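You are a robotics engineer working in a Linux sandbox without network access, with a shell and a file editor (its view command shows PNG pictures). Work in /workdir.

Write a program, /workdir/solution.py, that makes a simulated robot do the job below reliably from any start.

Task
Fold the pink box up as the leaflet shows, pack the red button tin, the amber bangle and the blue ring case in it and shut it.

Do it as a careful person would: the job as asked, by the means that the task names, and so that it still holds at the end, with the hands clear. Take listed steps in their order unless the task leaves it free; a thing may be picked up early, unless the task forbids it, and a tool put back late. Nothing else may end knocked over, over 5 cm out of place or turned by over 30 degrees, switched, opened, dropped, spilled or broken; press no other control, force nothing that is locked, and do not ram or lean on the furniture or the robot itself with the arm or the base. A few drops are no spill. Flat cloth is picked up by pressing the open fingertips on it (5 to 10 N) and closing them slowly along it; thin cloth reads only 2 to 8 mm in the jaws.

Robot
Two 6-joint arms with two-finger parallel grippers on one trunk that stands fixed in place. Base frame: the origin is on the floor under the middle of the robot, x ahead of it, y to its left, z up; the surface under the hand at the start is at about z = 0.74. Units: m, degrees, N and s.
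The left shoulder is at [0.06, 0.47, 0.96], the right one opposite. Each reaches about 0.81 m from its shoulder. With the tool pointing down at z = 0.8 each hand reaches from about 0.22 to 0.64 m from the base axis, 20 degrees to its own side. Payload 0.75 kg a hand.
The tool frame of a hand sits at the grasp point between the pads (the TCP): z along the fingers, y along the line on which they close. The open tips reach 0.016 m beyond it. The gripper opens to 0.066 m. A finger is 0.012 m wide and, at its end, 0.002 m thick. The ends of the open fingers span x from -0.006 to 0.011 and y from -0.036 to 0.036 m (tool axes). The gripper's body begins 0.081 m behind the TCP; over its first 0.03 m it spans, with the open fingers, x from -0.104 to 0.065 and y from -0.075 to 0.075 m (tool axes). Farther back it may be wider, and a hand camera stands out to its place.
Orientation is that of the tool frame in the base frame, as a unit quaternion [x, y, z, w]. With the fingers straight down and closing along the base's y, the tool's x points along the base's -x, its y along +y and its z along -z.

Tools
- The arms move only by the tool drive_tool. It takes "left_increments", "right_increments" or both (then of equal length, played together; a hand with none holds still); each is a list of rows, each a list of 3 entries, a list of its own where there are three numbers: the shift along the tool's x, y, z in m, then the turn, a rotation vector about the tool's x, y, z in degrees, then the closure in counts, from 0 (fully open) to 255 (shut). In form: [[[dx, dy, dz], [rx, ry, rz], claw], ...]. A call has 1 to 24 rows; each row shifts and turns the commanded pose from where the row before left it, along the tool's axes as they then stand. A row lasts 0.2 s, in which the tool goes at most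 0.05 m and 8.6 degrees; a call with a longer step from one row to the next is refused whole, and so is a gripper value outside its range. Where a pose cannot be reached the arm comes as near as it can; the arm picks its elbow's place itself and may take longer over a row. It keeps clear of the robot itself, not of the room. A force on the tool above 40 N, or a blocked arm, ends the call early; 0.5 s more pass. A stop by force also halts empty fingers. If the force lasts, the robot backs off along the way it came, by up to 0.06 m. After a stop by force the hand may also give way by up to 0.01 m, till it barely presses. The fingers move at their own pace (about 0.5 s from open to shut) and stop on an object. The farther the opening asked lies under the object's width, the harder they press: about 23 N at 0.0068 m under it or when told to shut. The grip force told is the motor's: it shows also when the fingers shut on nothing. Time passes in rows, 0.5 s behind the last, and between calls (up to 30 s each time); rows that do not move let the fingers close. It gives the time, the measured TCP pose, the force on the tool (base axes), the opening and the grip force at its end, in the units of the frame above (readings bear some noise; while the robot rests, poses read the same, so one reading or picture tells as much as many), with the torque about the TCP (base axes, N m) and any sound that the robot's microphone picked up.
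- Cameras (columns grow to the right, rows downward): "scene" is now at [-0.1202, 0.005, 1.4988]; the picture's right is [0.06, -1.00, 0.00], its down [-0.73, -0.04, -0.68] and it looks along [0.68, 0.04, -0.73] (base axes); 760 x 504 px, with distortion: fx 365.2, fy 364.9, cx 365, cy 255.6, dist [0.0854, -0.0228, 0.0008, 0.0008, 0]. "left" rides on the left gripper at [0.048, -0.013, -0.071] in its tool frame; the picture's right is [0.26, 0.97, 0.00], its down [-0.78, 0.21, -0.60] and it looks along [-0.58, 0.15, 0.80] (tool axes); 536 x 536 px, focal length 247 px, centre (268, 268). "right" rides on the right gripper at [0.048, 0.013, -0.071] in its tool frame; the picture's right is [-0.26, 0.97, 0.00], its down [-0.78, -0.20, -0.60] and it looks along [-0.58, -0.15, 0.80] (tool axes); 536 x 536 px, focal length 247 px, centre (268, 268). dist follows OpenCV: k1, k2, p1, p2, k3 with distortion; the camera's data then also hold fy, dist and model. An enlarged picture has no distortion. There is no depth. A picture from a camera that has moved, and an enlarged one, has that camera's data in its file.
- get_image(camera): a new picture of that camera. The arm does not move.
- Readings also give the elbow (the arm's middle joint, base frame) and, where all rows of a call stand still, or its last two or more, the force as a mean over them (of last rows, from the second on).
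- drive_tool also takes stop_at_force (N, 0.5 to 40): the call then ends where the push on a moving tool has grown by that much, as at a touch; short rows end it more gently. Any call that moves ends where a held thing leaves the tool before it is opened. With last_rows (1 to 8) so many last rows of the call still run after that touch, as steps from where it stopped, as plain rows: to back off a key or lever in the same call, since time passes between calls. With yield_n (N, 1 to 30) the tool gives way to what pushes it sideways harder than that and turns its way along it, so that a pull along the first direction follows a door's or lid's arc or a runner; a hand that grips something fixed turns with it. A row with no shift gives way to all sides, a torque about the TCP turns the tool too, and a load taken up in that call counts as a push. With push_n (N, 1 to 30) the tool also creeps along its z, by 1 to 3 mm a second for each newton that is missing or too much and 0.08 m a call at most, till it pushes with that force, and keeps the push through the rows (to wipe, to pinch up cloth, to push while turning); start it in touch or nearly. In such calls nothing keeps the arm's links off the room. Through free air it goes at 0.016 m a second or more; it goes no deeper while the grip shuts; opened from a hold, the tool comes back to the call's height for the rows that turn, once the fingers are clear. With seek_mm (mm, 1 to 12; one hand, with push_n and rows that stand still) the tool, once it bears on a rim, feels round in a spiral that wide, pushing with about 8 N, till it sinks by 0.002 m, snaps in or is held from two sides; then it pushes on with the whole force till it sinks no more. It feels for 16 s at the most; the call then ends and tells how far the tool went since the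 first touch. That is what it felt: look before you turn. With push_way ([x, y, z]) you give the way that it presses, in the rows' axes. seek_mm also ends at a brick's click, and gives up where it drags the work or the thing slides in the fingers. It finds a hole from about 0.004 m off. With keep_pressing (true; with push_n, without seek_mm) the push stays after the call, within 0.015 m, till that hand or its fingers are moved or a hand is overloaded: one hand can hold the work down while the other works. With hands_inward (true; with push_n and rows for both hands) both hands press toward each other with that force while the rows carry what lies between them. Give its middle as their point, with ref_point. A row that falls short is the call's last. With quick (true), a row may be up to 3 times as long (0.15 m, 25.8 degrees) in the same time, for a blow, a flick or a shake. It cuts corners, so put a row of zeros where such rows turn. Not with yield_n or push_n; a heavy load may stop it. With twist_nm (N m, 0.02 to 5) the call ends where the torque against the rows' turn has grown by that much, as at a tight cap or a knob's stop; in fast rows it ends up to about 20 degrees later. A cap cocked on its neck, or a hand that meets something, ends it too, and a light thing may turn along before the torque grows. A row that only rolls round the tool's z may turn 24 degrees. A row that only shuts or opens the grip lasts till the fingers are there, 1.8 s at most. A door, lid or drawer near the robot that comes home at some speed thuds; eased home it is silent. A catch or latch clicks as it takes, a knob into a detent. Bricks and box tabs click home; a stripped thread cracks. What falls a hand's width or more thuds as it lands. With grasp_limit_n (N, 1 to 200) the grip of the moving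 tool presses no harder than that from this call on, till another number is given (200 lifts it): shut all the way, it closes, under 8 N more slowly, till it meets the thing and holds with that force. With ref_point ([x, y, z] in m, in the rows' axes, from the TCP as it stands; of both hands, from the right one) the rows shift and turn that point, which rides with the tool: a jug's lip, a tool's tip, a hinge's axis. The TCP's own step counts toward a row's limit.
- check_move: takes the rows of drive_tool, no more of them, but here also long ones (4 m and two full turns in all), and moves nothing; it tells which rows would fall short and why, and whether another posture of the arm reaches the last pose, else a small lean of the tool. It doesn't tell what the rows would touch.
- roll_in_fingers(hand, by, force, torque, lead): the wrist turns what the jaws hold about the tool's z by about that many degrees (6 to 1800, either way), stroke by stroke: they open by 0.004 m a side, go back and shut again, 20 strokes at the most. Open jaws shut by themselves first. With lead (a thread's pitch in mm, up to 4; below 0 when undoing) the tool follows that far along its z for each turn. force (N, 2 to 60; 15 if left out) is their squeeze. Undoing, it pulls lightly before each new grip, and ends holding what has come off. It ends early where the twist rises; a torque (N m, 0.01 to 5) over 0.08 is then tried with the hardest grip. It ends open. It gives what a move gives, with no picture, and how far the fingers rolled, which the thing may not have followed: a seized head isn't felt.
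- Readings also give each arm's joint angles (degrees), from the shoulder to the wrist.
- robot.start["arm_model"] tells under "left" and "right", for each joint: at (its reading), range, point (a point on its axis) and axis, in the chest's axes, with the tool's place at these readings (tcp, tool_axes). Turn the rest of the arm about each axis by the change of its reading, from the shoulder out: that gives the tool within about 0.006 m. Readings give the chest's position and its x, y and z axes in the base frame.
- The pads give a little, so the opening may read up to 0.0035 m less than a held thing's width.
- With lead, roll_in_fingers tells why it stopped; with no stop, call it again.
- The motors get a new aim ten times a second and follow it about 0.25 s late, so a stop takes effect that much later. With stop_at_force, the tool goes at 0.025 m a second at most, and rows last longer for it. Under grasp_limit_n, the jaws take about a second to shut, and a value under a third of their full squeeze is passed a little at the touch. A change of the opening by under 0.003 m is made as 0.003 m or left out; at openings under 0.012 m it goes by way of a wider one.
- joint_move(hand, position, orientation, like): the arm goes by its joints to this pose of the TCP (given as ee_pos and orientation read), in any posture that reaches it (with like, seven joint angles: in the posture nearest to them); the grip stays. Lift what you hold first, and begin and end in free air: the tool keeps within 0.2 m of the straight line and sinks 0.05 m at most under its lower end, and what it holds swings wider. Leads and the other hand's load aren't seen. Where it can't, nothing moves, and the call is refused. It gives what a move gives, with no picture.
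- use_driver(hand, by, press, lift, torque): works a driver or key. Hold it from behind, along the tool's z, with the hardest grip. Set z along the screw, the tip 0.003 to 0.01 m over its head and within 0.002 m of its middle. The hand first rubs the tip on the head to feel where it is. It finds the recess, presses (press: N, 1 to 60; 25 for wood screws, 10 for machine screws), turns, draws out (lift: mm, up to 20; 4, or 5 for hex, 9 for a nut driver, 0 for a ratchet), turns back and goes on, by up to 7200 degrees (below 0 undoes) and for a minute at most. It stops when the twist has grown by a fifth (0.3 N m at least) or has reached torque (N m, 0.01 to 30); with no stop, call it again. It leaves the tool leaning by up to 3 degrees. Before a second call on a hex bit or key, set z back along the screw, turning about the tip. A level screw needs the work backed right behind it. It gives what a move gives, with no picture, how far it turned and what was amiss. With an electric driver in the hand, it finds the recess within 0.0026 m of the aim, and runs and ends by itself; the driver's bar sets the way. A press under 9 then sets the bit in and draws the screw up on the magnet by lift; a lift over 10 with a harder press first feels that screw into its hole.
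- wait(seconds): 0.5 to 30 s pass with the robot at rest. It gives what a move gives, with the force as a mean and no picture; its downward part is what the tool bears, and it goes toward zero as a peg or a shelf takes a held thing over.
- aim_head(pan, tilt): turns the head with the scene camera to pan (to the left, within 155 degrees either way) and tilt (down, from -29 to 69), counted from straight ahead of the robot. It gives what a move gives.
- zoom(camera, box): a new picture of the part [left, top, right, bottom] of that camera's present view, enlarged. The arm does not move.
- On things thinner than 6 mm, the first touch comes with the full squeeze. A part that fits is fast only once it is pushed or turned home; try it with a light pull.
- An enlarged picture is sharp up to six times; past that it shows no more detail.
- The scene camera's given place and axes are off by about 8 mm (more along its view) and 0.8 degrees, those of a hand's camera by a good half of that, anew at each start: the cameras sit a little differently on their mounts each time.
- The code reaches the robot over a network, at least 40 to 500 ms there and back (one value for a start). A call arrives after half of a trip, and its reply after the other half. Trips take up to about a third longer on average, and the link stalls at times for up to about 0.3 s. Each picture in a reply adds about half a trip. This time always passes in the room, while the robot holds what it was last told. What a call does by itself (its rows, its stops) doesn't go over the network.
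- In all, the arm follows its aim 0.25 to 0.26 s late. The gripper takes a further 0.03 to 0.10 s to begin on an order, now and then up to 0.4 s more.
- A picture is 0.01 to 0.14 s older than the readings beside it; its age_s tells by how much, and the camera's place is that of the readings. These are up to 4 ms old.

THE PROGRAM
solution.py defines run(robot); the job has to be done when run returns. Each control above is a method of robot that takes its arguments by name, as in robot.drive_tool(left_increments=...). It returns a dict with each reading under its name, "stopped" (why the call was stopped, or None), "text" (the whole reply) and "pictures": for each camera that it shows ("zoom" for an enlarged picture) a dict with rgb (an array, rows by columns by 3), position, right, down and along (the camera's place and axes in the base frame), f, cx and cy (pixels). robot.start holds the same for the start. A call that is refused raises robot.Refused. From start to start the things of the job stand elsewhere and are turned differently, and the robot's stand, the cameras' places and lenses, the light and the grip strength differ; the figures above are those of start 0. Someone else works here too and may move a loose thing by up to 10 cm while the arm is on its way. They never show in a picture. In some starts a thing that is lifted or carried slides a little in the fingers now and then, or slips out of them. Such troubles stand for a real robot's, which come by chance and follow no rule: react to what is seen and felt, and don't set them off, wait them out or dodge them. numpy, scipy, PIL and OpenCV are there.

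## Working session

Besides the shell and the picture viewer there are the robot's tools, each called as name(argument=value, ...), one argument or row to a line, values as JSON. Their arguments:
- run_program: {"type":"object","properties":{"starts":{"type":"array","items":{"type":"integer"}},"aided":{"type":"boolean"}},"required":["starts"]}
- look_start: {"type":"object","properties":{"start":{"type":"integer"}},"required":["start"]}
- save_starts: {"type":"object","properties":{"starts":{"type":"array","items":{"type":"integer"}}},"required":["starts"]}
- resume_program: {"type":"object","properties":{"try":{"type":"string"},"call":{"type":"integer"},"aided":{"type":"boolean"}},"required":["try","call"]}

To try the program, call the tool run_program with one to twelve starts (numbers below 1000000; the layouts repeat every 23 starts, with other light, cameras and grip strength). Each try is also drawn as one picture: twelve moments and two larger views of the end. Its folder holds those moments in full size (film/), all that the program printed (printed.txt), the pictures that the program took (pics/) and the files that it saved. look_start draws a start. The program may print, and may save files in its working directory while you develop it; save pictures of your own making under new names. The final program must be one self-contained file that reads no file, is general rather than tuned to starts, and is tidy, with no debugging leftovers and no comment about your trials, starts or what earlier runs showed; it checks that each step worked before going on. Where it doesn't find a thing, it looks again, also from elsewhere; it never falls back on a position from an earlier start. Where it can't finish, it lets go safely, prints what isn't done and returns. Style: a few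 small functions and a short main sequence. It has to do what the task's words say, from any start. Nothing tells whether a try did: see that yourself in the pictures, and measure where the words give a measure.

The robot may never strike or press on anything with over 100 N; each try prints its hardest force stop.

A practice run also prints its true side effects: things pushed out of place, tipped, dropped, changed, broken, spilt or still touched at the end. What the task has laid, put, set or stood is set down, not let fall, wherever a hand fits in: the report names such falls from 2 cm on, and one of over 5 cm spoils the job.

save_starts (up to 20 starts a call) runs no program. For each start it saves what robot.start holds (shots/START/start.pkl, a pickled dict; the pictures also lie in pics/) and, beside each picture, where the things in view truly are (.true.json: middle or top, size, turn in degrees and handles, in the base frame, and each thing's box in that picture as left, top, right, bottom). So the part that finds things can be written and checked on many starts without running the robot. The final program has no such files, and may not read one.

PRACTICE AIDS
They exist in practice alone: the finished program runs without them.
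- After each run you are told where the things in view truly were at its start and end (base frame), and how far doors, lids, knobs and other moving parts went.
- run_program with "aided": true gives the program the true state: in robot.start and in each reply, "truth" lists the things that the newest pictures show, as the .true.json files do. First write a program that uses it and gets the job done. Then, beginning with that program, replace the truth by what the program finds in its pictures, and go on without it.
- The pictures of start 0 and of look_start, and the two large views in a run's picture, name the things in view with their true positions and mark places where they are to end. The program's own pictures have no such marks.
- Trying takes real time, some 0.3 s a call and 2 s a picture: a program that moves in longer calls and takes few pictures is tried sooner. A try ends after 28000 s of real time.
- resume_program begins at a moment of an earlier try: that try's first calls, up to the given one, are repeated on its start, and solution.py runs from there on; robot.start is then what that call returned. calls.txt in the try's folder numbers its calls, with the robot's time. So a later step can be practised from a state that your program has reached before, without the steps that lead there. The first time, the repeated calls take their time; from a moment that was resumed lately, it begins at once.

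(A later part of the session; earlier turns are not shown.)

```bash
cd /workdir; ls; ls runs | tail -5; wc -l src/*.py dev/*.py; cat src/a_geometry.py
```

```text
dev
pics
runs
shots
solution.py
src
start0
044_start5
045_start5
046_start5
047_start5
048_start5
  196 src/a_geometry.py
  141 src/b_vision.py
   73 src/c_belief.py
  198 src/d_rig.py
  204 src/e_fold.py
   85 src/f_front.py
   58 dev/debug.py
   26 dev/env.py
   37 dev/fitgeo.py
   28 dev/geo.py
   19 dev/kin.py
   17 dev/mont.py
   19 dev/rect.py
   15 dev/t1.py
   48 dev/t2.py
   12 dev/t3.py
    9 dev/t4.py
   19 dev/t5.py
   12 dev/t6.py
   11 dev/t7.py
 1227 total
"""Fold the pink mailer box, pack the three things in it and shut it."""
import cv2
import numpy as np
from scipy.optimize import least_squares
from scipy.spatial.transform import Rotation

# ---------------------------------------------------------------- geometry
# A pose is a pair (position, rotation matrix).

X, Y, Z = np.eye(3)
TABLE = 0.74
HANDS = ("left", "right")
OTHER = {"left": "right", "right": "left"}


def unit(v):
    v = np.asarray(v, float)
    return v / np.linalg.norm(v)


def expm(w):
    return cv2.Rodrigues(np.array(w, float))[0]


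def logm(R):
    return Rotation.from_matrix(R).as_rotvec()


def rot(axis, degrees):
    return expm(unit(axis) * np.radians(degrees))


def comp(A, B):
    return A[0] + A[1] @ B[0], A[1] @ B[1]


def inv(A):
    return -A[1].T @ A[0], A[1].T


def put(A, points):
    return np.asarray(points, float) @ A[1].T + A[0]


def nudge(A, x):
    """The pose shifted and turned by x along its own axes."""
    return comp(A, (x[:3], expm(x[3:6])))


def change(A, B):
    p, R = comp(inv(A), B)
    return np.r_[p, logm(R)]


def frame(z, y):
    z = unit(z)
    y = unit(np.asarray(y, float) - z * np.dot(y, z))
    return np.column_stack([np.cross(y, z), y, z])


def aim(lean, toward, closing):
    """Tool axes: leaning `lean` degrees, tips toward the azimuth `toward`; upright, y lies at the azimuth `closing`."""
    return rot(rot(Z, toward) @ -Y, lean) @ frame(-Z, rot(Z, closing) @ X)


def mm(*values):
    return np.array(values, float) / 1000


# ---------------------------------------------------------------- the arms

UPPER, FORE, WRIST = 0.3058, 0.3, 0.1998
LOW = np.array([-175, -104, 2, -175, -105, -175])
HIGH = np.array([175, 70, 178, 175, 126, 175])
STIFFNESS = np.array([63, 270, 220, 25, 45, 10])
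SAG = np.array([0, 2.15, 1.85, 2.6, 0, 0])
TOOL_AXES = np.array([[0, 0, 1.0], [0, 1, 0], [-1, 0, 0]])
OPEN = 0.066


def shoulder(hand):
    return np.array([0.06, 0.47 if hand == "left" else -0.47, 0.96])


def chain(hand, q):
    """The joints' axes, a point on each, and the tool's pose."""
    s = 1 if hand == "right" else -1
    links = (shoulder(hand), 0 * X, 0.0595 * X + 0.3 * Z, FORE * X, 0 * X, 0 * X)
    p, R, axes, points = np.zeros(3), np.eye(3), [], []
    for axis, link, angle in zip((s * Z, Y, Y, s * X, Y, s * X), links, q - np.array([0, 0, 90, 0, 0, 0])):
        p = p + R @ link
        axes.append(R @ axis)
        points.append(p)
        R = R @ expm(axis * np.radians(angle))
    return np.array(axes), np.array(points), (p + WRIST * R[:, 0], R @ TOOL_AXES)


def joints_for(hand, pose, like=None):
    """Elbow-up joint angles for a pose (nearest to `like`), and the reach that is left."""
    s = 1 if hand == "right" else -1
    w = pose[0] - WRIST * pose[1][:, 2] - shoulder(hand)
    heading, out, far = np.arctan2(w[1], w[0]), np.hypot(w[0], w[1]), np.linalg.norm(w)
    up = np.arctan2(w[2], out) + np.arccos(min(1, (UPPER**2 + far**2 - FORE**2) / (2 * UPPER * far)))
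    fore = np.arctan2(w[2] - UPPER * np.sin(up), out - UPPER * np.cos(up))
    M = (expm(Z * heading) @ expm(-Y * fore)).T @ pose[1] @ TOOL_AXES.T
    q2 = 78.78 - np.degrees(up)
    options = []
    for k in (1, -1):
        wrist = np.degrees([s * np.arctan2(k * M[1, 0], -k * M[2, 0]), k * np.arccos(np.clip(M[0, 0], -1, 1)),
                            s * np.arctan2(k * M[0, 1], k * M[0, 2])])
        q = np.r_[s * np.degrees(heading), q2, 90 - np.degrees(fore) - q2, wrist]
        options.append(q if like is None else like + (q - like + 180) % 360 - 180)
    q = options[0] if like is None else min(options, key=lambda q: np.abs(q - like).sum())
    return q, UPPER + FORE - far


def pad(side, opening=OPEN):
    """The end of one finger's gripping face, in the tool's frame."""
    return np.array([0.003, side * opening / 2, 0.016])


TIP = pad(0)


def finger(side, opening=OPEN, length=0.03):
    """The corners of a finger's wedge, from its end back."""
    return np.array([(x, side * y, 0.016 - b) for b in (0, length)
                     for x in (-0.0018 - 0.343 * b, 0.008 + 0.209 * b)
                     for y in (opening / 2 + 0.091 * b, opening / 2 + 0.0021 + 0.413 * b)])


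def lowest(axes, opening=OPEN):
    """The lowest corner of the fingers' ends, in the tool's frame, when the tool has these axes."""
    corners = np.vstack([finger(side, opening)[:4] for side in (1, -1)])
    heights = corners @ axes[2]
    return corners[heights < heights.min() + 1e-4].mean(0)


# ---------------------------------------------------------------- the blank
# Box frame: origin under the middle of the floor, y toward the front wall, x toward the far side.


def blank():
    """Each panel's parent, a point on its crease, its way out from there and its outline."""
    def strip(half):
        return half + [(-x, y) for x, y in half[::-1]]

    panels = {
        "floor": (None, (0, 0), (0, 0), strip([(86.3, -75.7), (86.3, 75.4)])),
        "front": ("floor", (0, 75.4), (0, 1), strip([(86.3, 75.4), (86.3, 127.9)])),
        "top": ("front", (0, 127.9), (0, 1), strip([(83.5, 127.9), (83.5, 133.8)])),
        "inner": ("top", (0, 133.8), (0, 1), strip([(83.3, 133.8), (80.4, 183.3), (65.6, 183.3), (62.2, 185.8),
                                                    (32.4, 185.8), (29.1, 183.3)])),
        "back": ("floor", (0, -75.7), (0, -1), strip([(86.3, -128.3), (86.3, -75.7)])),
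        "lid": ("back", (0, -128.3), (0, -1), strip([(82.3, -270.5), (82.3, -128.3)])),
        "flap": ("lid", (0, -270.5), (0, -1), strip([(65.7, -314.3), (77.3, -270.5)])),
    }
    wall = [(86.3, -72.7), (138.2, -72.7), (138.2, 72.7), (86.3, 72.7)]
    ear = [(88.8, 72.7), (136.3, 72.7), (136.3, 111.4), (126.3, 131.3), (88.8, 131.3)]
    wing = [(82.3, -264.2), (126.6, -246.7), (126.6, -182.7), (118.3, -166), (109.2, -151.7), (100.2, -141.7),
            (91.1, -135.5), (82.3, -133.7)]
    for s, side in ((1, "far"), (-1, "near")):
        panels[side] = ("floor", (s * 86.3, 0), (s, 0), [(s * x, y) for x, y in wall][::s])
        panels[side + " wing"] = ("lid", (s * 82.3, 0), (s, 0), [(s * x, y) for x, y in wing][::s])
        for e, end in ((1, " front ear"), (-1, " back ear")):
            panels[side + end] = (side, (0, e * 72.7), (0, e), [(s * x, e * y) for x, y in ear][::s * e])
    return {name: (parent, mm(*at, 0), np.array([*out, 0.0]), np.array([mm(*p, 0) for p in outline]))
            for name, (parent, at, out, outline) in panels.items()}


PANELS = blank()
CREASES = list(PANELS)[1:]


def panel_poses(angles):
    poses = {"floor": (0.001 * Z, np.eye(3))}
    for name in CREASES:
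        parent, at, out, _ = PANELS[name]
        R = expm(np.array([out[1], -out[0], 0]) * np.radians(angles.get(name, 0)))
        poses[name] = comp(poses[parent], (at - R @ at, R))
    return poses


def rim(outline, gap=0.003):
    """Points along an outline, and its direction at each."""
    points, ways = [], []
    for a, b in zip(outline, np.roll(outline, -1, 0)):
        n = int(np.linalg.norm(b - a) / gap)
        points += [a + (b - a) * (i + 0.5) / n for i in range(n)]
        ways += [unit(b - a)] * n
    return np.array(points), np.array(ways)


RIMS = {name: rim(panel[3]) for name, panel in PANELS.items()}
```

```bash
cd /workdir; cat src/c_belief.py src/d_rig.py
```

```text
# ---------------------------------------------------------------- what the robot believes


def box_pose(place):
    return np.array([place[0], place[1], TABLE]), expm(Z * place[2])


class Belief:
    """A Kalman filter over the arms' and cameras' errors, the box's pose and its fold angles."""

    JOINTS = {"left": slice(0, 6), "right": slice(6, 12)}
    SHIFT = {"left": slice(12, 15), "right": slice(15, 18)}
    CAMERA = {"left": slice(18, 24), "right": slice(24, 30), "scene": slice(30, 36)}
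    BOX, FOLDS = slice(36, 39), slice(39, 39 + len(CREASES))

    def __init__(self):
        arm, mount = np.radians([1, 1, 1.3, 3.5, 1.5, 3.5]), mm(0.7, 0.7, 0.7, 5, 5, 5)
        self.P = np.diag(np.r_[arm, arm, [0.001] * 6, mount, mount, mm(6, 6, 12, 14, 14, 14),
                               0.01, 0.01, 0.03, [0.002] * len(CREASES)] ** 2)
        self.x = np.zeros(len(self.P))
        self.mount = {}

    def box(self, x=None):
        return box_pose((self.x if x is None else x)[self.BOX])

    @property
    def angles(self):
        return dict(zip(CREASES, np.degrees(self.x[self.FOLDS])))

    def expect(self, name, degrees, doubt):
        """Start afresh on a fold angle."""
        i = self.FOLDS.start + CREASES.index(name)
        self.P[i], self.P[:, i] = 0, 0
        self.x[i], self.P[i, i] = np.radians(degrees), np.radians(doubt) ** 2

    def doubt_box(self, metres):
        self.P[self.BOX, self.BOX] += np.diag(np.array([metres, metres, 6 * metres]) ** 2)

    def tool(self, hand, q, x=None):
        """Where the tool is when its joints read so."""
        x = self.x if x is None else x
        p, R = chain(hand, q + np.degrees(x[self.JOINTS[hand]]))[2]
        return p + x[self.SHIFT[hand]], R

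    def joints(self, hand, pose, like):
        """What the joints read when the tool is truly at a pose."""
        q = joints_for(hand, (pose[0] - self.x[self.SHIFT[hand]], pose[1]), like)[0]
        return q - np.degrees(self.x[self.JOINTS[hand]])

    def camera(self, name, picture, q=None, x=None):
        """The true pose of the camera that took a picture."""
        x = self.x if x is None else x
        pose = picture.pose if name == "scene" else comp(self.tool(name, q, x), self.mount[name])
        return nudge(pose, x[self.CAMERA[name]])

    def update(self, name, picture, q=None, reaches=(30, 20, 12, 8, 5, 3, 3), least=40):
        """Take in a picture of the box; tells how many edge points agree with the result."""
        def view(x):
            return comp(inv(self.box(x)), self.camera(name, picture, q, x))

        now, n = view(self.x), len(self.x)
        G = np.vstack([np.stack([change(now, view(self.x + d)) / 1e-4 for d in 1e-4 * np.eye(n)], 1),
                       np.eye(n)[self.FOLDS]])
        slack = mm(0.5, 0.5, 0.5, 1, 1, 1) if name == "scene" else mm(0.8, 0.8, 0.8, 4, 4, 4)
        before = G @ self.P @ G.T + np.diag(np.r_[slack, [0.003] * len(CREASES)] ** 2)
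        y, after, agree = fit_card(picture, now, self.angles, before, reaches)
        if agree >= least:
            gain = self.P @ G.T @ np.linalg.inv(before)
            self.x = self.x + gain @ y
            self.P = self.P - gain @ (before - after) @ gain.T
        return agree


# ---------------------------------------------------------------- driving the robot


class Trouble(Exception):
    """A step did not work."""


def read_pose(readings, hand):
    return np.array(readings[hand + "_ee_pos"], float), Rotation.from_quat(readings[hand + "_orientation"]).as_matrix()


def between(A, B, t):
    return A[0] + t * (B[0] - A[0]), A[1] @ expm(t * logm(A[1].T @ B[1]))


def rows_through(way):
    """The way, a list of poses with their openings, cut into steps that a row may take."""
    rows = way[:1]
    for (last, _), (pose, opening) in zip(way, way[1:]):
        d = change(last, pose)
        n = int(np.ceil(max(np.linalg.norm(d[:3]) / 0.049, np.degrees(np.linalg.norm(d[3:])) / 8.5, 1e-9)))
        rows += [(between(last, pose, i / n), opening) for i in range(1, n + 1)]
    return rows


def row(last, pose, opening):
    d = change(last, pose)
    return [d[:3].tolist(), np.degrees(d[3:]).tolist(), int(round(255 * (1 - np.clip(opening / OPEN, 0, 1))))]


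class Arm:
    """What one arm was last asked for: a true pose, a push and the tool's point that gives it."""

    def __init__(self, pose):
        self.pose, self.push, self.point, self.command = pose, np.zeros(3), TIP, pose
        self.q, self.drag, self.trim, self.opening = None, np.zeros(6), np.zeros(6), OPEN
        self.lost = False


class Rig:
    """The robot, driven in true poses of the base frame."""

    def __init__(self, robot):
        self.robot, self.readings, self.belief = robot, dict(robot.start), Belief()
        self.scene = Picture(robot.start["pictures"]["scene"])
        self.arms = {hand: Arm(read_pose(self.readings, hand)) for hand in HANDS}
        for hand, arm in self.arms.items():
            picture = Picture(robot.start["pictures"][hand])
            self.belief.mount[hand] = find_mount(picture, comp(inv(arm.pose), picture.pose))
            self.anchor(hand)

    def call(self, control, **arguments):
        reply = getattr(self.robot, control)(**arguments)
        self.readings.update(reply)
        return reply

    def joints(self, hand):
        told = np.delete(np.array(self.readings[hand + "_joint angles"], float), 2)
        return joints_for(hand, read_pose(self.readings, hand), told)[0]

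    def tool(self, hand):
        return self.belief.tool(hand, self.joints(hand))

    def force(self, hand):
        return np.array(self.readings[hand + "_force"], float)

    def opening(self, hand):
        return self.readings[hand + "_opening"]

    def restart(self, hand, command):
        arm = self.arms[hand]
        arm.command, arm.pose, arm.q = command, self.tool(hand), self.joints(hand)
        arm.push, arm.drag, arm.trim, arm.lost = np.zeros(3), np.zeros(6), np.zeros(6), False

    def anchor(self, hand):
        """Send the arm to where it is, so that its commanded pose is known."""
        p, R = read_pose(self.readings, hand)
        self.call("joint_move", hand=hand, position=p.tolist(), orientation=Rotation.from_matrix(R).as_quat().tolist())
        self.restart(hand, (p, R))

    def command(self, hand, pose, push, point):
        """The pose to command so that the tool comes to a true pose and its point pushes with that force."""
        arm = self.arms[hand]
        q = self.belief.joints(hand, pose, arm.q)
        axes, points, tool = chain(hand, q)
        levers = np.cross(axes, put(tool, point) - points)
        q = q + np.degrees(levers @ push / STIFFNESS)
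        arm.drag = np.clip(arm.drag + (q - arm.q) / 0.08, -1, 1)
        arm.trim = arm.trim * np.exp(-abs(q - arm.q) / 10)
        arm.q, arm.pose, arm.push, arm.point = q, pose, push, point
        friction = np.array([0.1, -1.6 * levers[1, 2], 0.42, 0.15, 0.18, 0.18])
        return chain(hand, q + arm.drag * friction + SAG * levers[:, 2] + arm.trim)[2]

    def plan(self, hand, poses, push=(0, 0, 0), point=TIP, step=0.025, turn=7.0, openings=None):
        """The commands through these poses; `push` is one force to end with, or one for each pose."""
        arm, way = self.arms[hand], []
        for i, (pose, force) in enumerate(zip(poses, np.broadcast_to(np.array(push, float), (len(poses), 3)))):
            start, before, d = arm.pose, arm.push, change(arm.pose, pose)
            width, wider = arm.opening, 0 if openings is None else openings[i] - arm.opening
            n = int(np.ceil(max(np.linalg.norm(d[:3]) / step, np.degrees(np.linalg.norm(d[3:])) / turn,
                                np.linalg.norm(force - before) / 4, abs(wider) / 0.0036, 1e-9)))
            way += [(self.command(hand, between(start, pose, t), before + t * (force - before), point),
                     width + (t - 1 / n) * wider) for t in np.arange(1, n + 1) / n]
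            arm.opening += wider
        return way

    def drive(self, ways, rest=1, **options):
        """Play each hand's commands and rest for some rows; tells whether it got through unstopped."""
        ways = {hand: rows_through([(self.arms[hand].command, None)] + way) for hand, way in ways.items()}
        count = max(map(len, ways.values())) + rest
        for hand, way in ways.items():
            way += [(way[-1][0], self.arms[hand].opening)] * (count - len(way))
        for i in range(0, count - 1, 24):
            rows = {hand + "_increments": [row(last, *now) for (last, _), now in zip(way[i:i + 24], way[i + 1:])]
                    for hand, way in ways.items()}
            reply = self.call("drive_tool", **options, **rows)
            if reply["stopped"]:
                for hand in HANDS:
                    self.restart(hand, read_pose(reply, hand))
                return False
            for hand in ways:
                self.arms[hand].lost |= hand + " hand out of reach" in reply["text"]
        for hand, way in ways.items():
            self.arms[hand].command = way[-1][0]
        return True

    def move(self, hand, poses, opening=None, push=(0, 0, 0), point=TIP, step=0.025, turn=7.0, openings=None,
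             **options):
        if opening is not None:
            self.arms[hand].opening = opening
        return self.drive({hand: self.plan(hand, poses, push, point, step, turn, openings)}, **options)

    def grip(self, hand, opening, **options):
        return self.move(hand, [], opening, **options)

    def shift(self, hand, by, opening=None, **options):
        p, R = self.arms[hand].pose
        return self.move(hand, [(p + by, R)], opening, **options)

    def travel(self, hand, pose, opening=None, height=0.11):
        """Rise, swing over by the joints and come down to a pose."""
        def raised(pose):
            return pose[0] + max(0, TABLE + height - put(pose, TIP)[2]) * Z, pose[1]

        arm = self.arms[hand]
        if arm.lost:
            self.move(hand, [raised(arm.pose)])
            self.anchor(hand)
        start, end = raised(arm.pose), raised(pose)
        a, b = joints_for(hand, start, arm.q)[0], joints_for(hand, end)[0]
        way = [chain(hand, a + t * (b - a))[2] for t in np.linspace(0, 1, int(abs(b - a).max() / 7) + 2)]
        way = [(between(start, end, t)[0], R) for t, (_, R) in zip(np.linspace(0, 1, len(way)), way)]
        return self.move(hand, way + [pose], opening, step=0.04, turn=8.0, rest=2)

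    def park(self, hand):
        self.travel(hand, (np.array([0.27, 0.36 if hand == "left" else -0.44, 1.0]), aim(0, 0, 90)), OPEN)

    def settle(self, hand, poses, within=0.0008, point=TIP, **options):
        """Go through poses in free air and take out what the soft joints leave at the last."""
        arm = self.arms[hand]
        self.move(hand, poses, rest=2, **options)
        for _ in range(3):
            if np.linalg.norm(put(arm.pose, point) - put(self.tool(hand), point)) < within:
                break
            arm.trim, arm.q = arm.trim + np.clip(0.7 * (arm.q - self.joints(hand)), -0.5, 0.5), self.joints(hand)
            self.move(hand, [arm.pose])

    def at(self, point, axes, of=TIP):
        """The tool pose that puts its point `of` on a point of the box frame, with axes given in that frame."""
        return comp(self.belief.box(), (np.asarray(point, float) - axes @ of, axes))

    def where(self, hand, point=TIP):
        """A point of the tool in the box frame."""
        return put(comp(inv(self.belief.box()), self.tool(hand)), point)

    def say(self, *a):
        pass

    def picture(self, camera):
        return Picture(self.call("get_image", camera=camera)["pictures"][camera])

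    def close_up(self, points):
        """An enlarged scene picture that holds these points."""
        p = self.scene.project(self.belief.camera("scene", self.scene), np.asarray(points))
        size = np.array(self.scene.light.shape[::-1], float)
        half = size * np.clip((np.ptp(p, axis=0) / size).max() * 1.15, 1 / 6, 0.99) / 2
        middle = np.clip((p.min(0) + p.max(0)) / 2, half, size - half)
        return Picture(self.call("zoom", camera="scene", box=[*(middle - half), *(middle + half)])["pictures"]["zoom"])

    def look(self, camera="scene", **options):
        """Update the belief from a new picture of the box."""
        if camera != "scene":
            return self.belief.update(camera, self.picture(camera), self.joints(camera), **options)
        poses = panel_poses(self.belief.angles)
        corners = np.vstack([put(poses[name], PANELS[name][3]) for name in PANELS])
        return self.belief.update(camera, self.close_up(put(self.belief.box(), corners)), **options)
```

```bash
cd /workdir; cat src/e_fold.py src/f_front.py
```

```text
# ---------------------------------------------------------------- sliding the box about


def leaning(hand, point, closing, least=0):
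    """Tool axes in the base frame that lean away from the shoulder just enough to reach a point."""
    d = point - shoulder(hand)
    for lean in range(least, 42, 3):
        axes = aim(lean, np.degrees(np.arctan2(d[1], d[0])), closing)
        if joints_for(hand, (point - axes @ TIP, axes))[1] > 0.025:
            break
    return axes


def slide(g, spots, goal, force=6):
    """Press a fingertip of each hand on its spot of the flat card and slide the box to (x, y, yaw)."""
    start = g.belief.x[Belief.BOX].copy()
    count = int(np.abs((goal - start) * [1, 1, 0.3]).max() / 0.008) + 2
    boxes = [box_pose(start + t * (goal - start)) for t in np.linspace(0, 1, count)]
    ways, tips = {}, {}
    for hand, spot in spots.items():
        points = [put(box, spot) for box in boxes]
        axes = leaning(hand, max(points, key=lambda p: np.linalg.norm(p - shoulder(hand))), 90)
        tips[hand] = lowest(axes, 0)
        ways[hand] = [(p - axes @ tips[hand], axes) for p in points]
        g.travel(hand, (ways[hand][0][0] + 0.008 * Z, axes), 0)
    g.drive({hand: g.plan(hand, way[:1], -force * Z, tips[hand]) for hand, way in ways.items()})
    before = {hand: put(g.tool(hand), tips[hand]) for hand in spots}
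    for hand in spots:
        g.say("pressed", hand, tips[hand])
    plans = {}
    for hand, way in ways.items():
        d = way[-1][0] - way[0][0]
        level = (before[hand][2] - TABLE - 0.002) * Z
        push = force * (0.3 * d / max(np.linalg.norm(d), 0.005) - Z)
        plans[hand] = g.plan(hand, [(p + level, R) for p, R in way], push, tips[hand])
    g.drive(plans, rest=2)
    for hand in spots:
        g.say("slid", hand, tips[hand])
    g.drive({hand: g.plan(hand, [g.tool(hand)]) for hand in spots})
    g.drive({hand: g.plan(hand, [(g.tool(hand)[0] + 0.03 * Z, g.tool(hand)[1])]) for hand in spots})
    g.belief.x[Belief.BOX] = goal
    g.belief.doubt_box(0.01)


# ---------------------------------------------------------------- folding a flat panel up


class Pinch:
    """One hand astride a crease: one finger presses beside it, the other takes the panel up by its edge."""

    FORCE, SQUEEZE = 18, 5

    def __init__(self, g, hand, name, along, width, side):
        self.g, self.hand, self.width, self.side = g, hand, width, side
        _, at, self.out, _ = PANELS[name]
        self.crease = at + along * abs(np.cross(Z, self.out))
        self.foot, self.opening, self.tilt, self.flat, self.height = self.crease, OPEN, 0, -2.2, 0.002

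    def pose(self, tilt, opening=OPEN, lift=0.0):
        axes = rot(np.cross(self.out, Z), tilt) @ frame(-Z, self.side * self.out)
        lift += self.height + 0.0021 * max(np.sin(np.radians(tilt)), 0)
        return self.g.at(self.foot + lift * Z, axes, pad(-self.side, opening))

    def press(self, tilt, opening, force=None, turn=2, **options):
        force = force or self.FORCE
        self.g.move(self.hand, [self.pose(tilt, opening)], push=-force * Z, point=pad(-self.side, opening),
                    turn=turn, **options)
        self.tilt, self.opening = tilt, self.g.opening(self.hand)
        self.foot = self.g.where(self.hand, pad(-self.side, self.opening)) * [1, 1, 0]

    def level(self):
        """Feel for the table with one finger and for the card with the other, to learn the tilt at which both touch."""
        g, hand, wide = self.g, self.hand, self.opening
        outer = pad(self.side, wide)
        g.move(hand, [self.pose(-4.5, wide, 0.0015)], push=-3 * Z, point=outer, step=0.002)
        table = g.where(hand, outer)[2]
        self.press(0, wide)
        self.height = g.where(hand, pad(-self.side, wide))[2]
        self.flat = np.degrees((table - g.where(hand, outer)[2]) / wide)

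    def shut(self, tilt, least, ahead=0.0, squeeze=7, **options):
        """Close the jaws a step about the pressing finger; tells how far they went."""
        before, self.g.arms[self.hand].opening = self.opening, max(self.opening - 0.013, least)
        self.press(tilt, max(before - ahead, least), grasp_limit_n=squeeze, rest=2, **options)
        self.g.say(f" b{tilt:.1f}", self.hand, pad(self.side, self.opening))
        return before - self.opening

    def lift(self, angle, gap, most):
        """Hold the edge by friction and tilt the hand; tells whether the edge stayed where it was on the finger."""
        for tilt, pause in ((10, 3 * (angle < 5)), (most * 0.45, 0), (most * 0.7, 0), (most, 6)):
            if self.shut(tilt, gap, squeeze=self.SQUEEZE if angle < 5 else 7, turn=1.5 if pause == 3 else 2) > 0.008:
                return False
            if pause:
                self.g.call("wait", seconds=pause)
        return True

    def wipe(self, gap, most, goal):
        """Let the edge slide up the closing finger, and bend the panel over with it."""
        tilts = np.radians(np.linspace(self.tilt, most, 10))
        across = np.linspace(np.arccos(np.clip((self.opening - gap) / self.width, 0, 1)), np.pi / 2, 10)
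        last = gap * np.sin(np.radians(goal)) / np.sin(np.radians(goal - most))
        openings = [*(gap * np.cos(tilts) + self.width * np.cos(across) + 0.001), last]
        self.g.arms[self.hand].opening, self.tilt = self.opening, most
        self.g.move(self.hand, list(map(self.pose, [*np.degrees(tilts), most], openings)), push=-14 * Z, turn=3,
                    point=pad(-self.side, gap), openings=openings, grasp_limit_n=14, rest=3)
        self.g.say("wiped", self.hand, pad(self.side, self.g.opening(self.hand)))
        self.g.call("wait", seconds=8)

    def stroke(self, angle, most=46, goal=138, gap=None):
        """Bend the panel on from the angle at which it rests, and let it go."""
        g, hand = self.g, self.hand
        span = 0.004 + self.width * np.cos(np.radians(angle)) + angle / 15000
        gap = min(OPEN - span, self.width + 0.005) if gap is None else gap
        self.foot, self.opening = self.crease - gap * self.out, min(gap + span, OPEN)
        g.travel(hand, self.pose(-2, self.opening, 0.065), self.opening)
        g.settle(hand, [self.pose(-4.5 if angle < 5 else -1.5, self.opening, 0.008)])
        if angle < 5:
            self.level()
        self.press(self.flat + min(angle / 6 - 0.8, 1.5), self.opening, step=0.002)
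        self.shut(self.tilt, gap, 0.004, squeeze=self.SQUEEZE)
        if (angle > 33 or not self.lift(angle, gap, most)) and angle > 18:
            self.wipe(gap, most, goal)
        g.say("held")
        g.arms[hand].opening = min(g.opening(hand) + 0.003, OPEN)
        self.press(self.tilt, OPEN, 10, openings=[OPEN], grasp_limit_n=200, rest=2)
        g.shift(hand, 0.065 * Z)


# ---------------------------------------------------------------- ears


def hold(g, hand, spot, axes, force=12):
    """Press the card down with the shut fingers, and stay."""
    tip = lowest(axes, 0)
    g.travel(hand, g.at(spot + 0.008 * Z, axes, tip), 0)
    g.move(hand, [g.at(spot, axes, tip)], push=-force * Z, point=tip, step=0.003)


def let_go(g, hand, rise=0.07):
    g.move(hand, [g.tool(hand)], rest=0)
    g.shift(hand, rise * Z)


def reachable(hand, poses, spare=0.015):
    return all(joints_for(hand, pose)[1] > spare for pose in poses)


def comfort(hand, poses):
    """How far the worst joint stays from the end of its range along these poses, in degrees."""
    q, spare = joints_for(hand, poses[0])[0], []
    for pose in poses:
        q = joints_for(hand, pose, q)[0]
        spare.append(min((q - LOW).min(), (HIGH - q).min()))
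    return min(spare)


def take_edge(g, hand, pose, wide=0.034):
    """Come down astride the top edge of a standing panel and grip it."""
    g.travel(hand, (pose[0] - 0.035 * pose[1][:, 2], pose[1]), wide, height=0.09)
    g.settle(hand, [pose], within=0.002)
    g.grip(hand, 0, grasp_limit_n=15, rest=6)


def leave_edge(g, hand, wide=0.02):
    g.grip(hand, wide, grasp_limit_n=200, rest=2)
    g.shift(hand, -0.04 * g.arms[hand].pose[1][:, 2])


def carry(g, hand, wall, goal, keep=False):
    """Slide the box to (x, y, yaw) by one of its standing side walls; `keep` keeps hold of it."""
    s = 1 if wall == "far" else -1
    top = put(panel_poses(g.belief.angles)[wall], mm(s * 118, 0, 0))
    start = g.belief.x[Belief.BOX].copy()
    boxes = [box_pose(start + t * (goal - start)) for t in np.linspace(0, 1, 5)]
    ways = [[comp(box, (top - axes @ TIP, axes)) for box in boxes] for axes in (aim(0, 0, 180), aim(0, 0, 0))]
    way = max(ways, key=lambda way: min(comfort(hand, way), 10))
    take_edge(g, hand, way[0])
    g.settle(hand, way[1:], within=0.002, step=0.012, turn=3)
    g.belief.x[Belief.BOX] = goal
    g.belief.doubt_box(0.006)
    if not keep:
        leave_edge(g, hand, 0.034)


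def fold_ear(g, wall, end, goal=145, radius=0.033):
    """Grip the ear by its top edge, turn it well past square about its crease and let it come back."""
    s, e = (1 if wall == "far" else -1), (1 if end == "front" else -1)
    name = f"{wall} {end} ear"

    def pose(angle, flip):
        way = rot(Z, s * e * angle) @ (e * Y)
        return g.at(mm(s * 86.3, e * 72.7, 33) + radius * way, frame(-Z, flip * np.cross(Z, way)))

    turns = np.linspace(g.belief.angles[name], goal, 12)
    flip = max((1, -1), key=lambda flip: comfort("right", [pose(angle, flip) for angle in turns]))
    first = pose(turns[0], flip)
    spot = put(panel_poses(g.belief.angles)[name], mm(s * 121, e * 72.7, 0) + e * radius * Y)
    take_edge(g, "right", g.at(spot * [1, 1, 0] + 0.033 * Z, g.belief.box()[1].T @ first[1]))
    g.say("gripped", "right")
    g.move("right", [pose(angle, flip) for angle in turns], rest=2)
    g.say("turned", "right")
    g.call("wait", seconds=5)
    g.move("right", [pose(angle, flip) for angle in np.linspace(goal, 85, 5)], rest=0)
    leave_edge(g, "right")


# ---------------------------------------------------------------- the front wall


class Fork:
    """The left hand astride the front wall, closing along the box's length.

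    A step is the place of one fingertip (y, z), the hand's lean out over the front and its opening, in mm and degrees.
    """

    def __init__(self, g, across=0):
        self.g, self.across = g, across

    def pose(self, side, y, z, lean, opening):
        return self.g.at(mm(self.across, y, z), rot(X, -lean) @ frame(-Z, Y), pad(side, opening / 1000))

    def come(self, side, *steps):
        self.g.travel("left", self.pose(side, *steps[0]), steps[0][3] / 1000, height=0.13)
        self.g.settle("left", [self.pose(side, *step) for step in steps[1:]], within=0.0015)

    def go(self, side, *steps, press=0, rest=2, **options):
        self.g.move("left", [self.pose(side, *step) for step in steps], openings=[step[3] / 1000 for step in steps],
                    push=-press * Z, point=pad(side, steps[-1][3] / 1000), step=0.008, turn=3, rest=rest, **options)
        self.g.say("fork", "left", pad(side, self.g.opening("left")))

    def lift(self, *angles):
        """Carry the front's free edge on the outer finger, from one angle of the wall to another."""
        steps = []
        for angle in np.linspace(*angles, 9):
            lean = np.clip(88 - angle, 4, 40)
            a, b = np.radians([angle, lean + 5])
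            steps.append((76 + 108 * np.cos(a) - 18 * np.sin(b), max(108 * np.sin(a) - 18 * np.cos(b), 2), lean, 40))
        self.go(1, *steps)


def start_front(g, station):
    """Tip the box by its far wall to get a finger under the front, and bend that up far enough to stay off the table."""
    carry(g, "right", "far", station, keep=True)
    held, fork = g.arms["right"].pose, Fork(g, 55)
    g.move("right", [(held[0] + 0.024 * Z, held[1])], step=0.006, rest=2)
    g.say("tipped", "right")
    fork.come(1, (215, 25, 40, 40), (200, 4, 40, 40))
    fork.go(1, (174, 3, 40, 40))
    g.move("right", [held], push=-7 * Z, step=0.006)
    fork.lift(6, 42)
    g.call("wait", seconds=5)
    fork.lift(42, 14)
    fork.go(1, (205, 14, 40, 40), (215, 60, 40, 40))
    g.move("right", [held], rest=0)
    leave_edge(g, "right", 0.034)


def crease_top(g):
    """Stand the front up, then press it flat with the inner finger while the outer one folds its top up."""
    fork = Fork(g)
    fork.come(1, (215, 40, 40, 40), (200, 6, 40, 40))
    fork.lift(10, 86)
    g.call("wait", seconds=5)
    fork.go(-1, (68, 80, 2, 44), (96, 55, 0, 44))
    fork.go(-1, (101, 32, 0, 42), (110, 20, 0, 40))
    fork.go(-1, (115, 10, 0, 36), (116, 2, 0, 34), press=8)
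    fork.go(-1, (116, 2, 0, 20), press=12)
    fork.go(-1, (116, 2, -16, 13), press=12, grasp_limit_n=14)
    g.call("wait", seconds=8)
    fork.go(-1, (116, 2, -4, 50), press=6, grasp_limit_n=200)
    fork.go(-1, (108, 25, 0, 56), (100, 60, 0, 66), (100, 100, 0, 66))


def roll_front(g):
    """The outer finger stands the front wall up, the inner one rolls the inner wall down over the ears."""
    fork = Fork(g)
    fork.come(-1, (190, 80, 30, 48), (168, 44, 30, 48))
    fork.go(-1, (146, 50, 30, 48), (131, 66, 30, 48), (114, 77, 30, 48), (86, 85, 30, 48), (66, 84, 30, 48))
    fork.go(-1, (55, 79, 30, 48))
    fork.go(-1, (46, 68, 30, 48))
    fork.go(-1, (42, 56, 30, 48), press=2)
    fork.go(1, (81, 27, 30, 43), press=4)
    fork.go(1, (79, 24, 24, 36), press=5, grasp_limit_n=20)
    fork.go(1, (78, 22, 12, 26), press=4)
    fork.go(1, (77, 22, 2, 16), press=4)
    fork.go(1, (77, 22, 2, 9), rest=4)
    fork.go(1, (77, 22, 2, 0), rest=4)
    g.snap(mm(0, 60, 20), 0.1)
    leave_edge(g, "left", 0.03)
```

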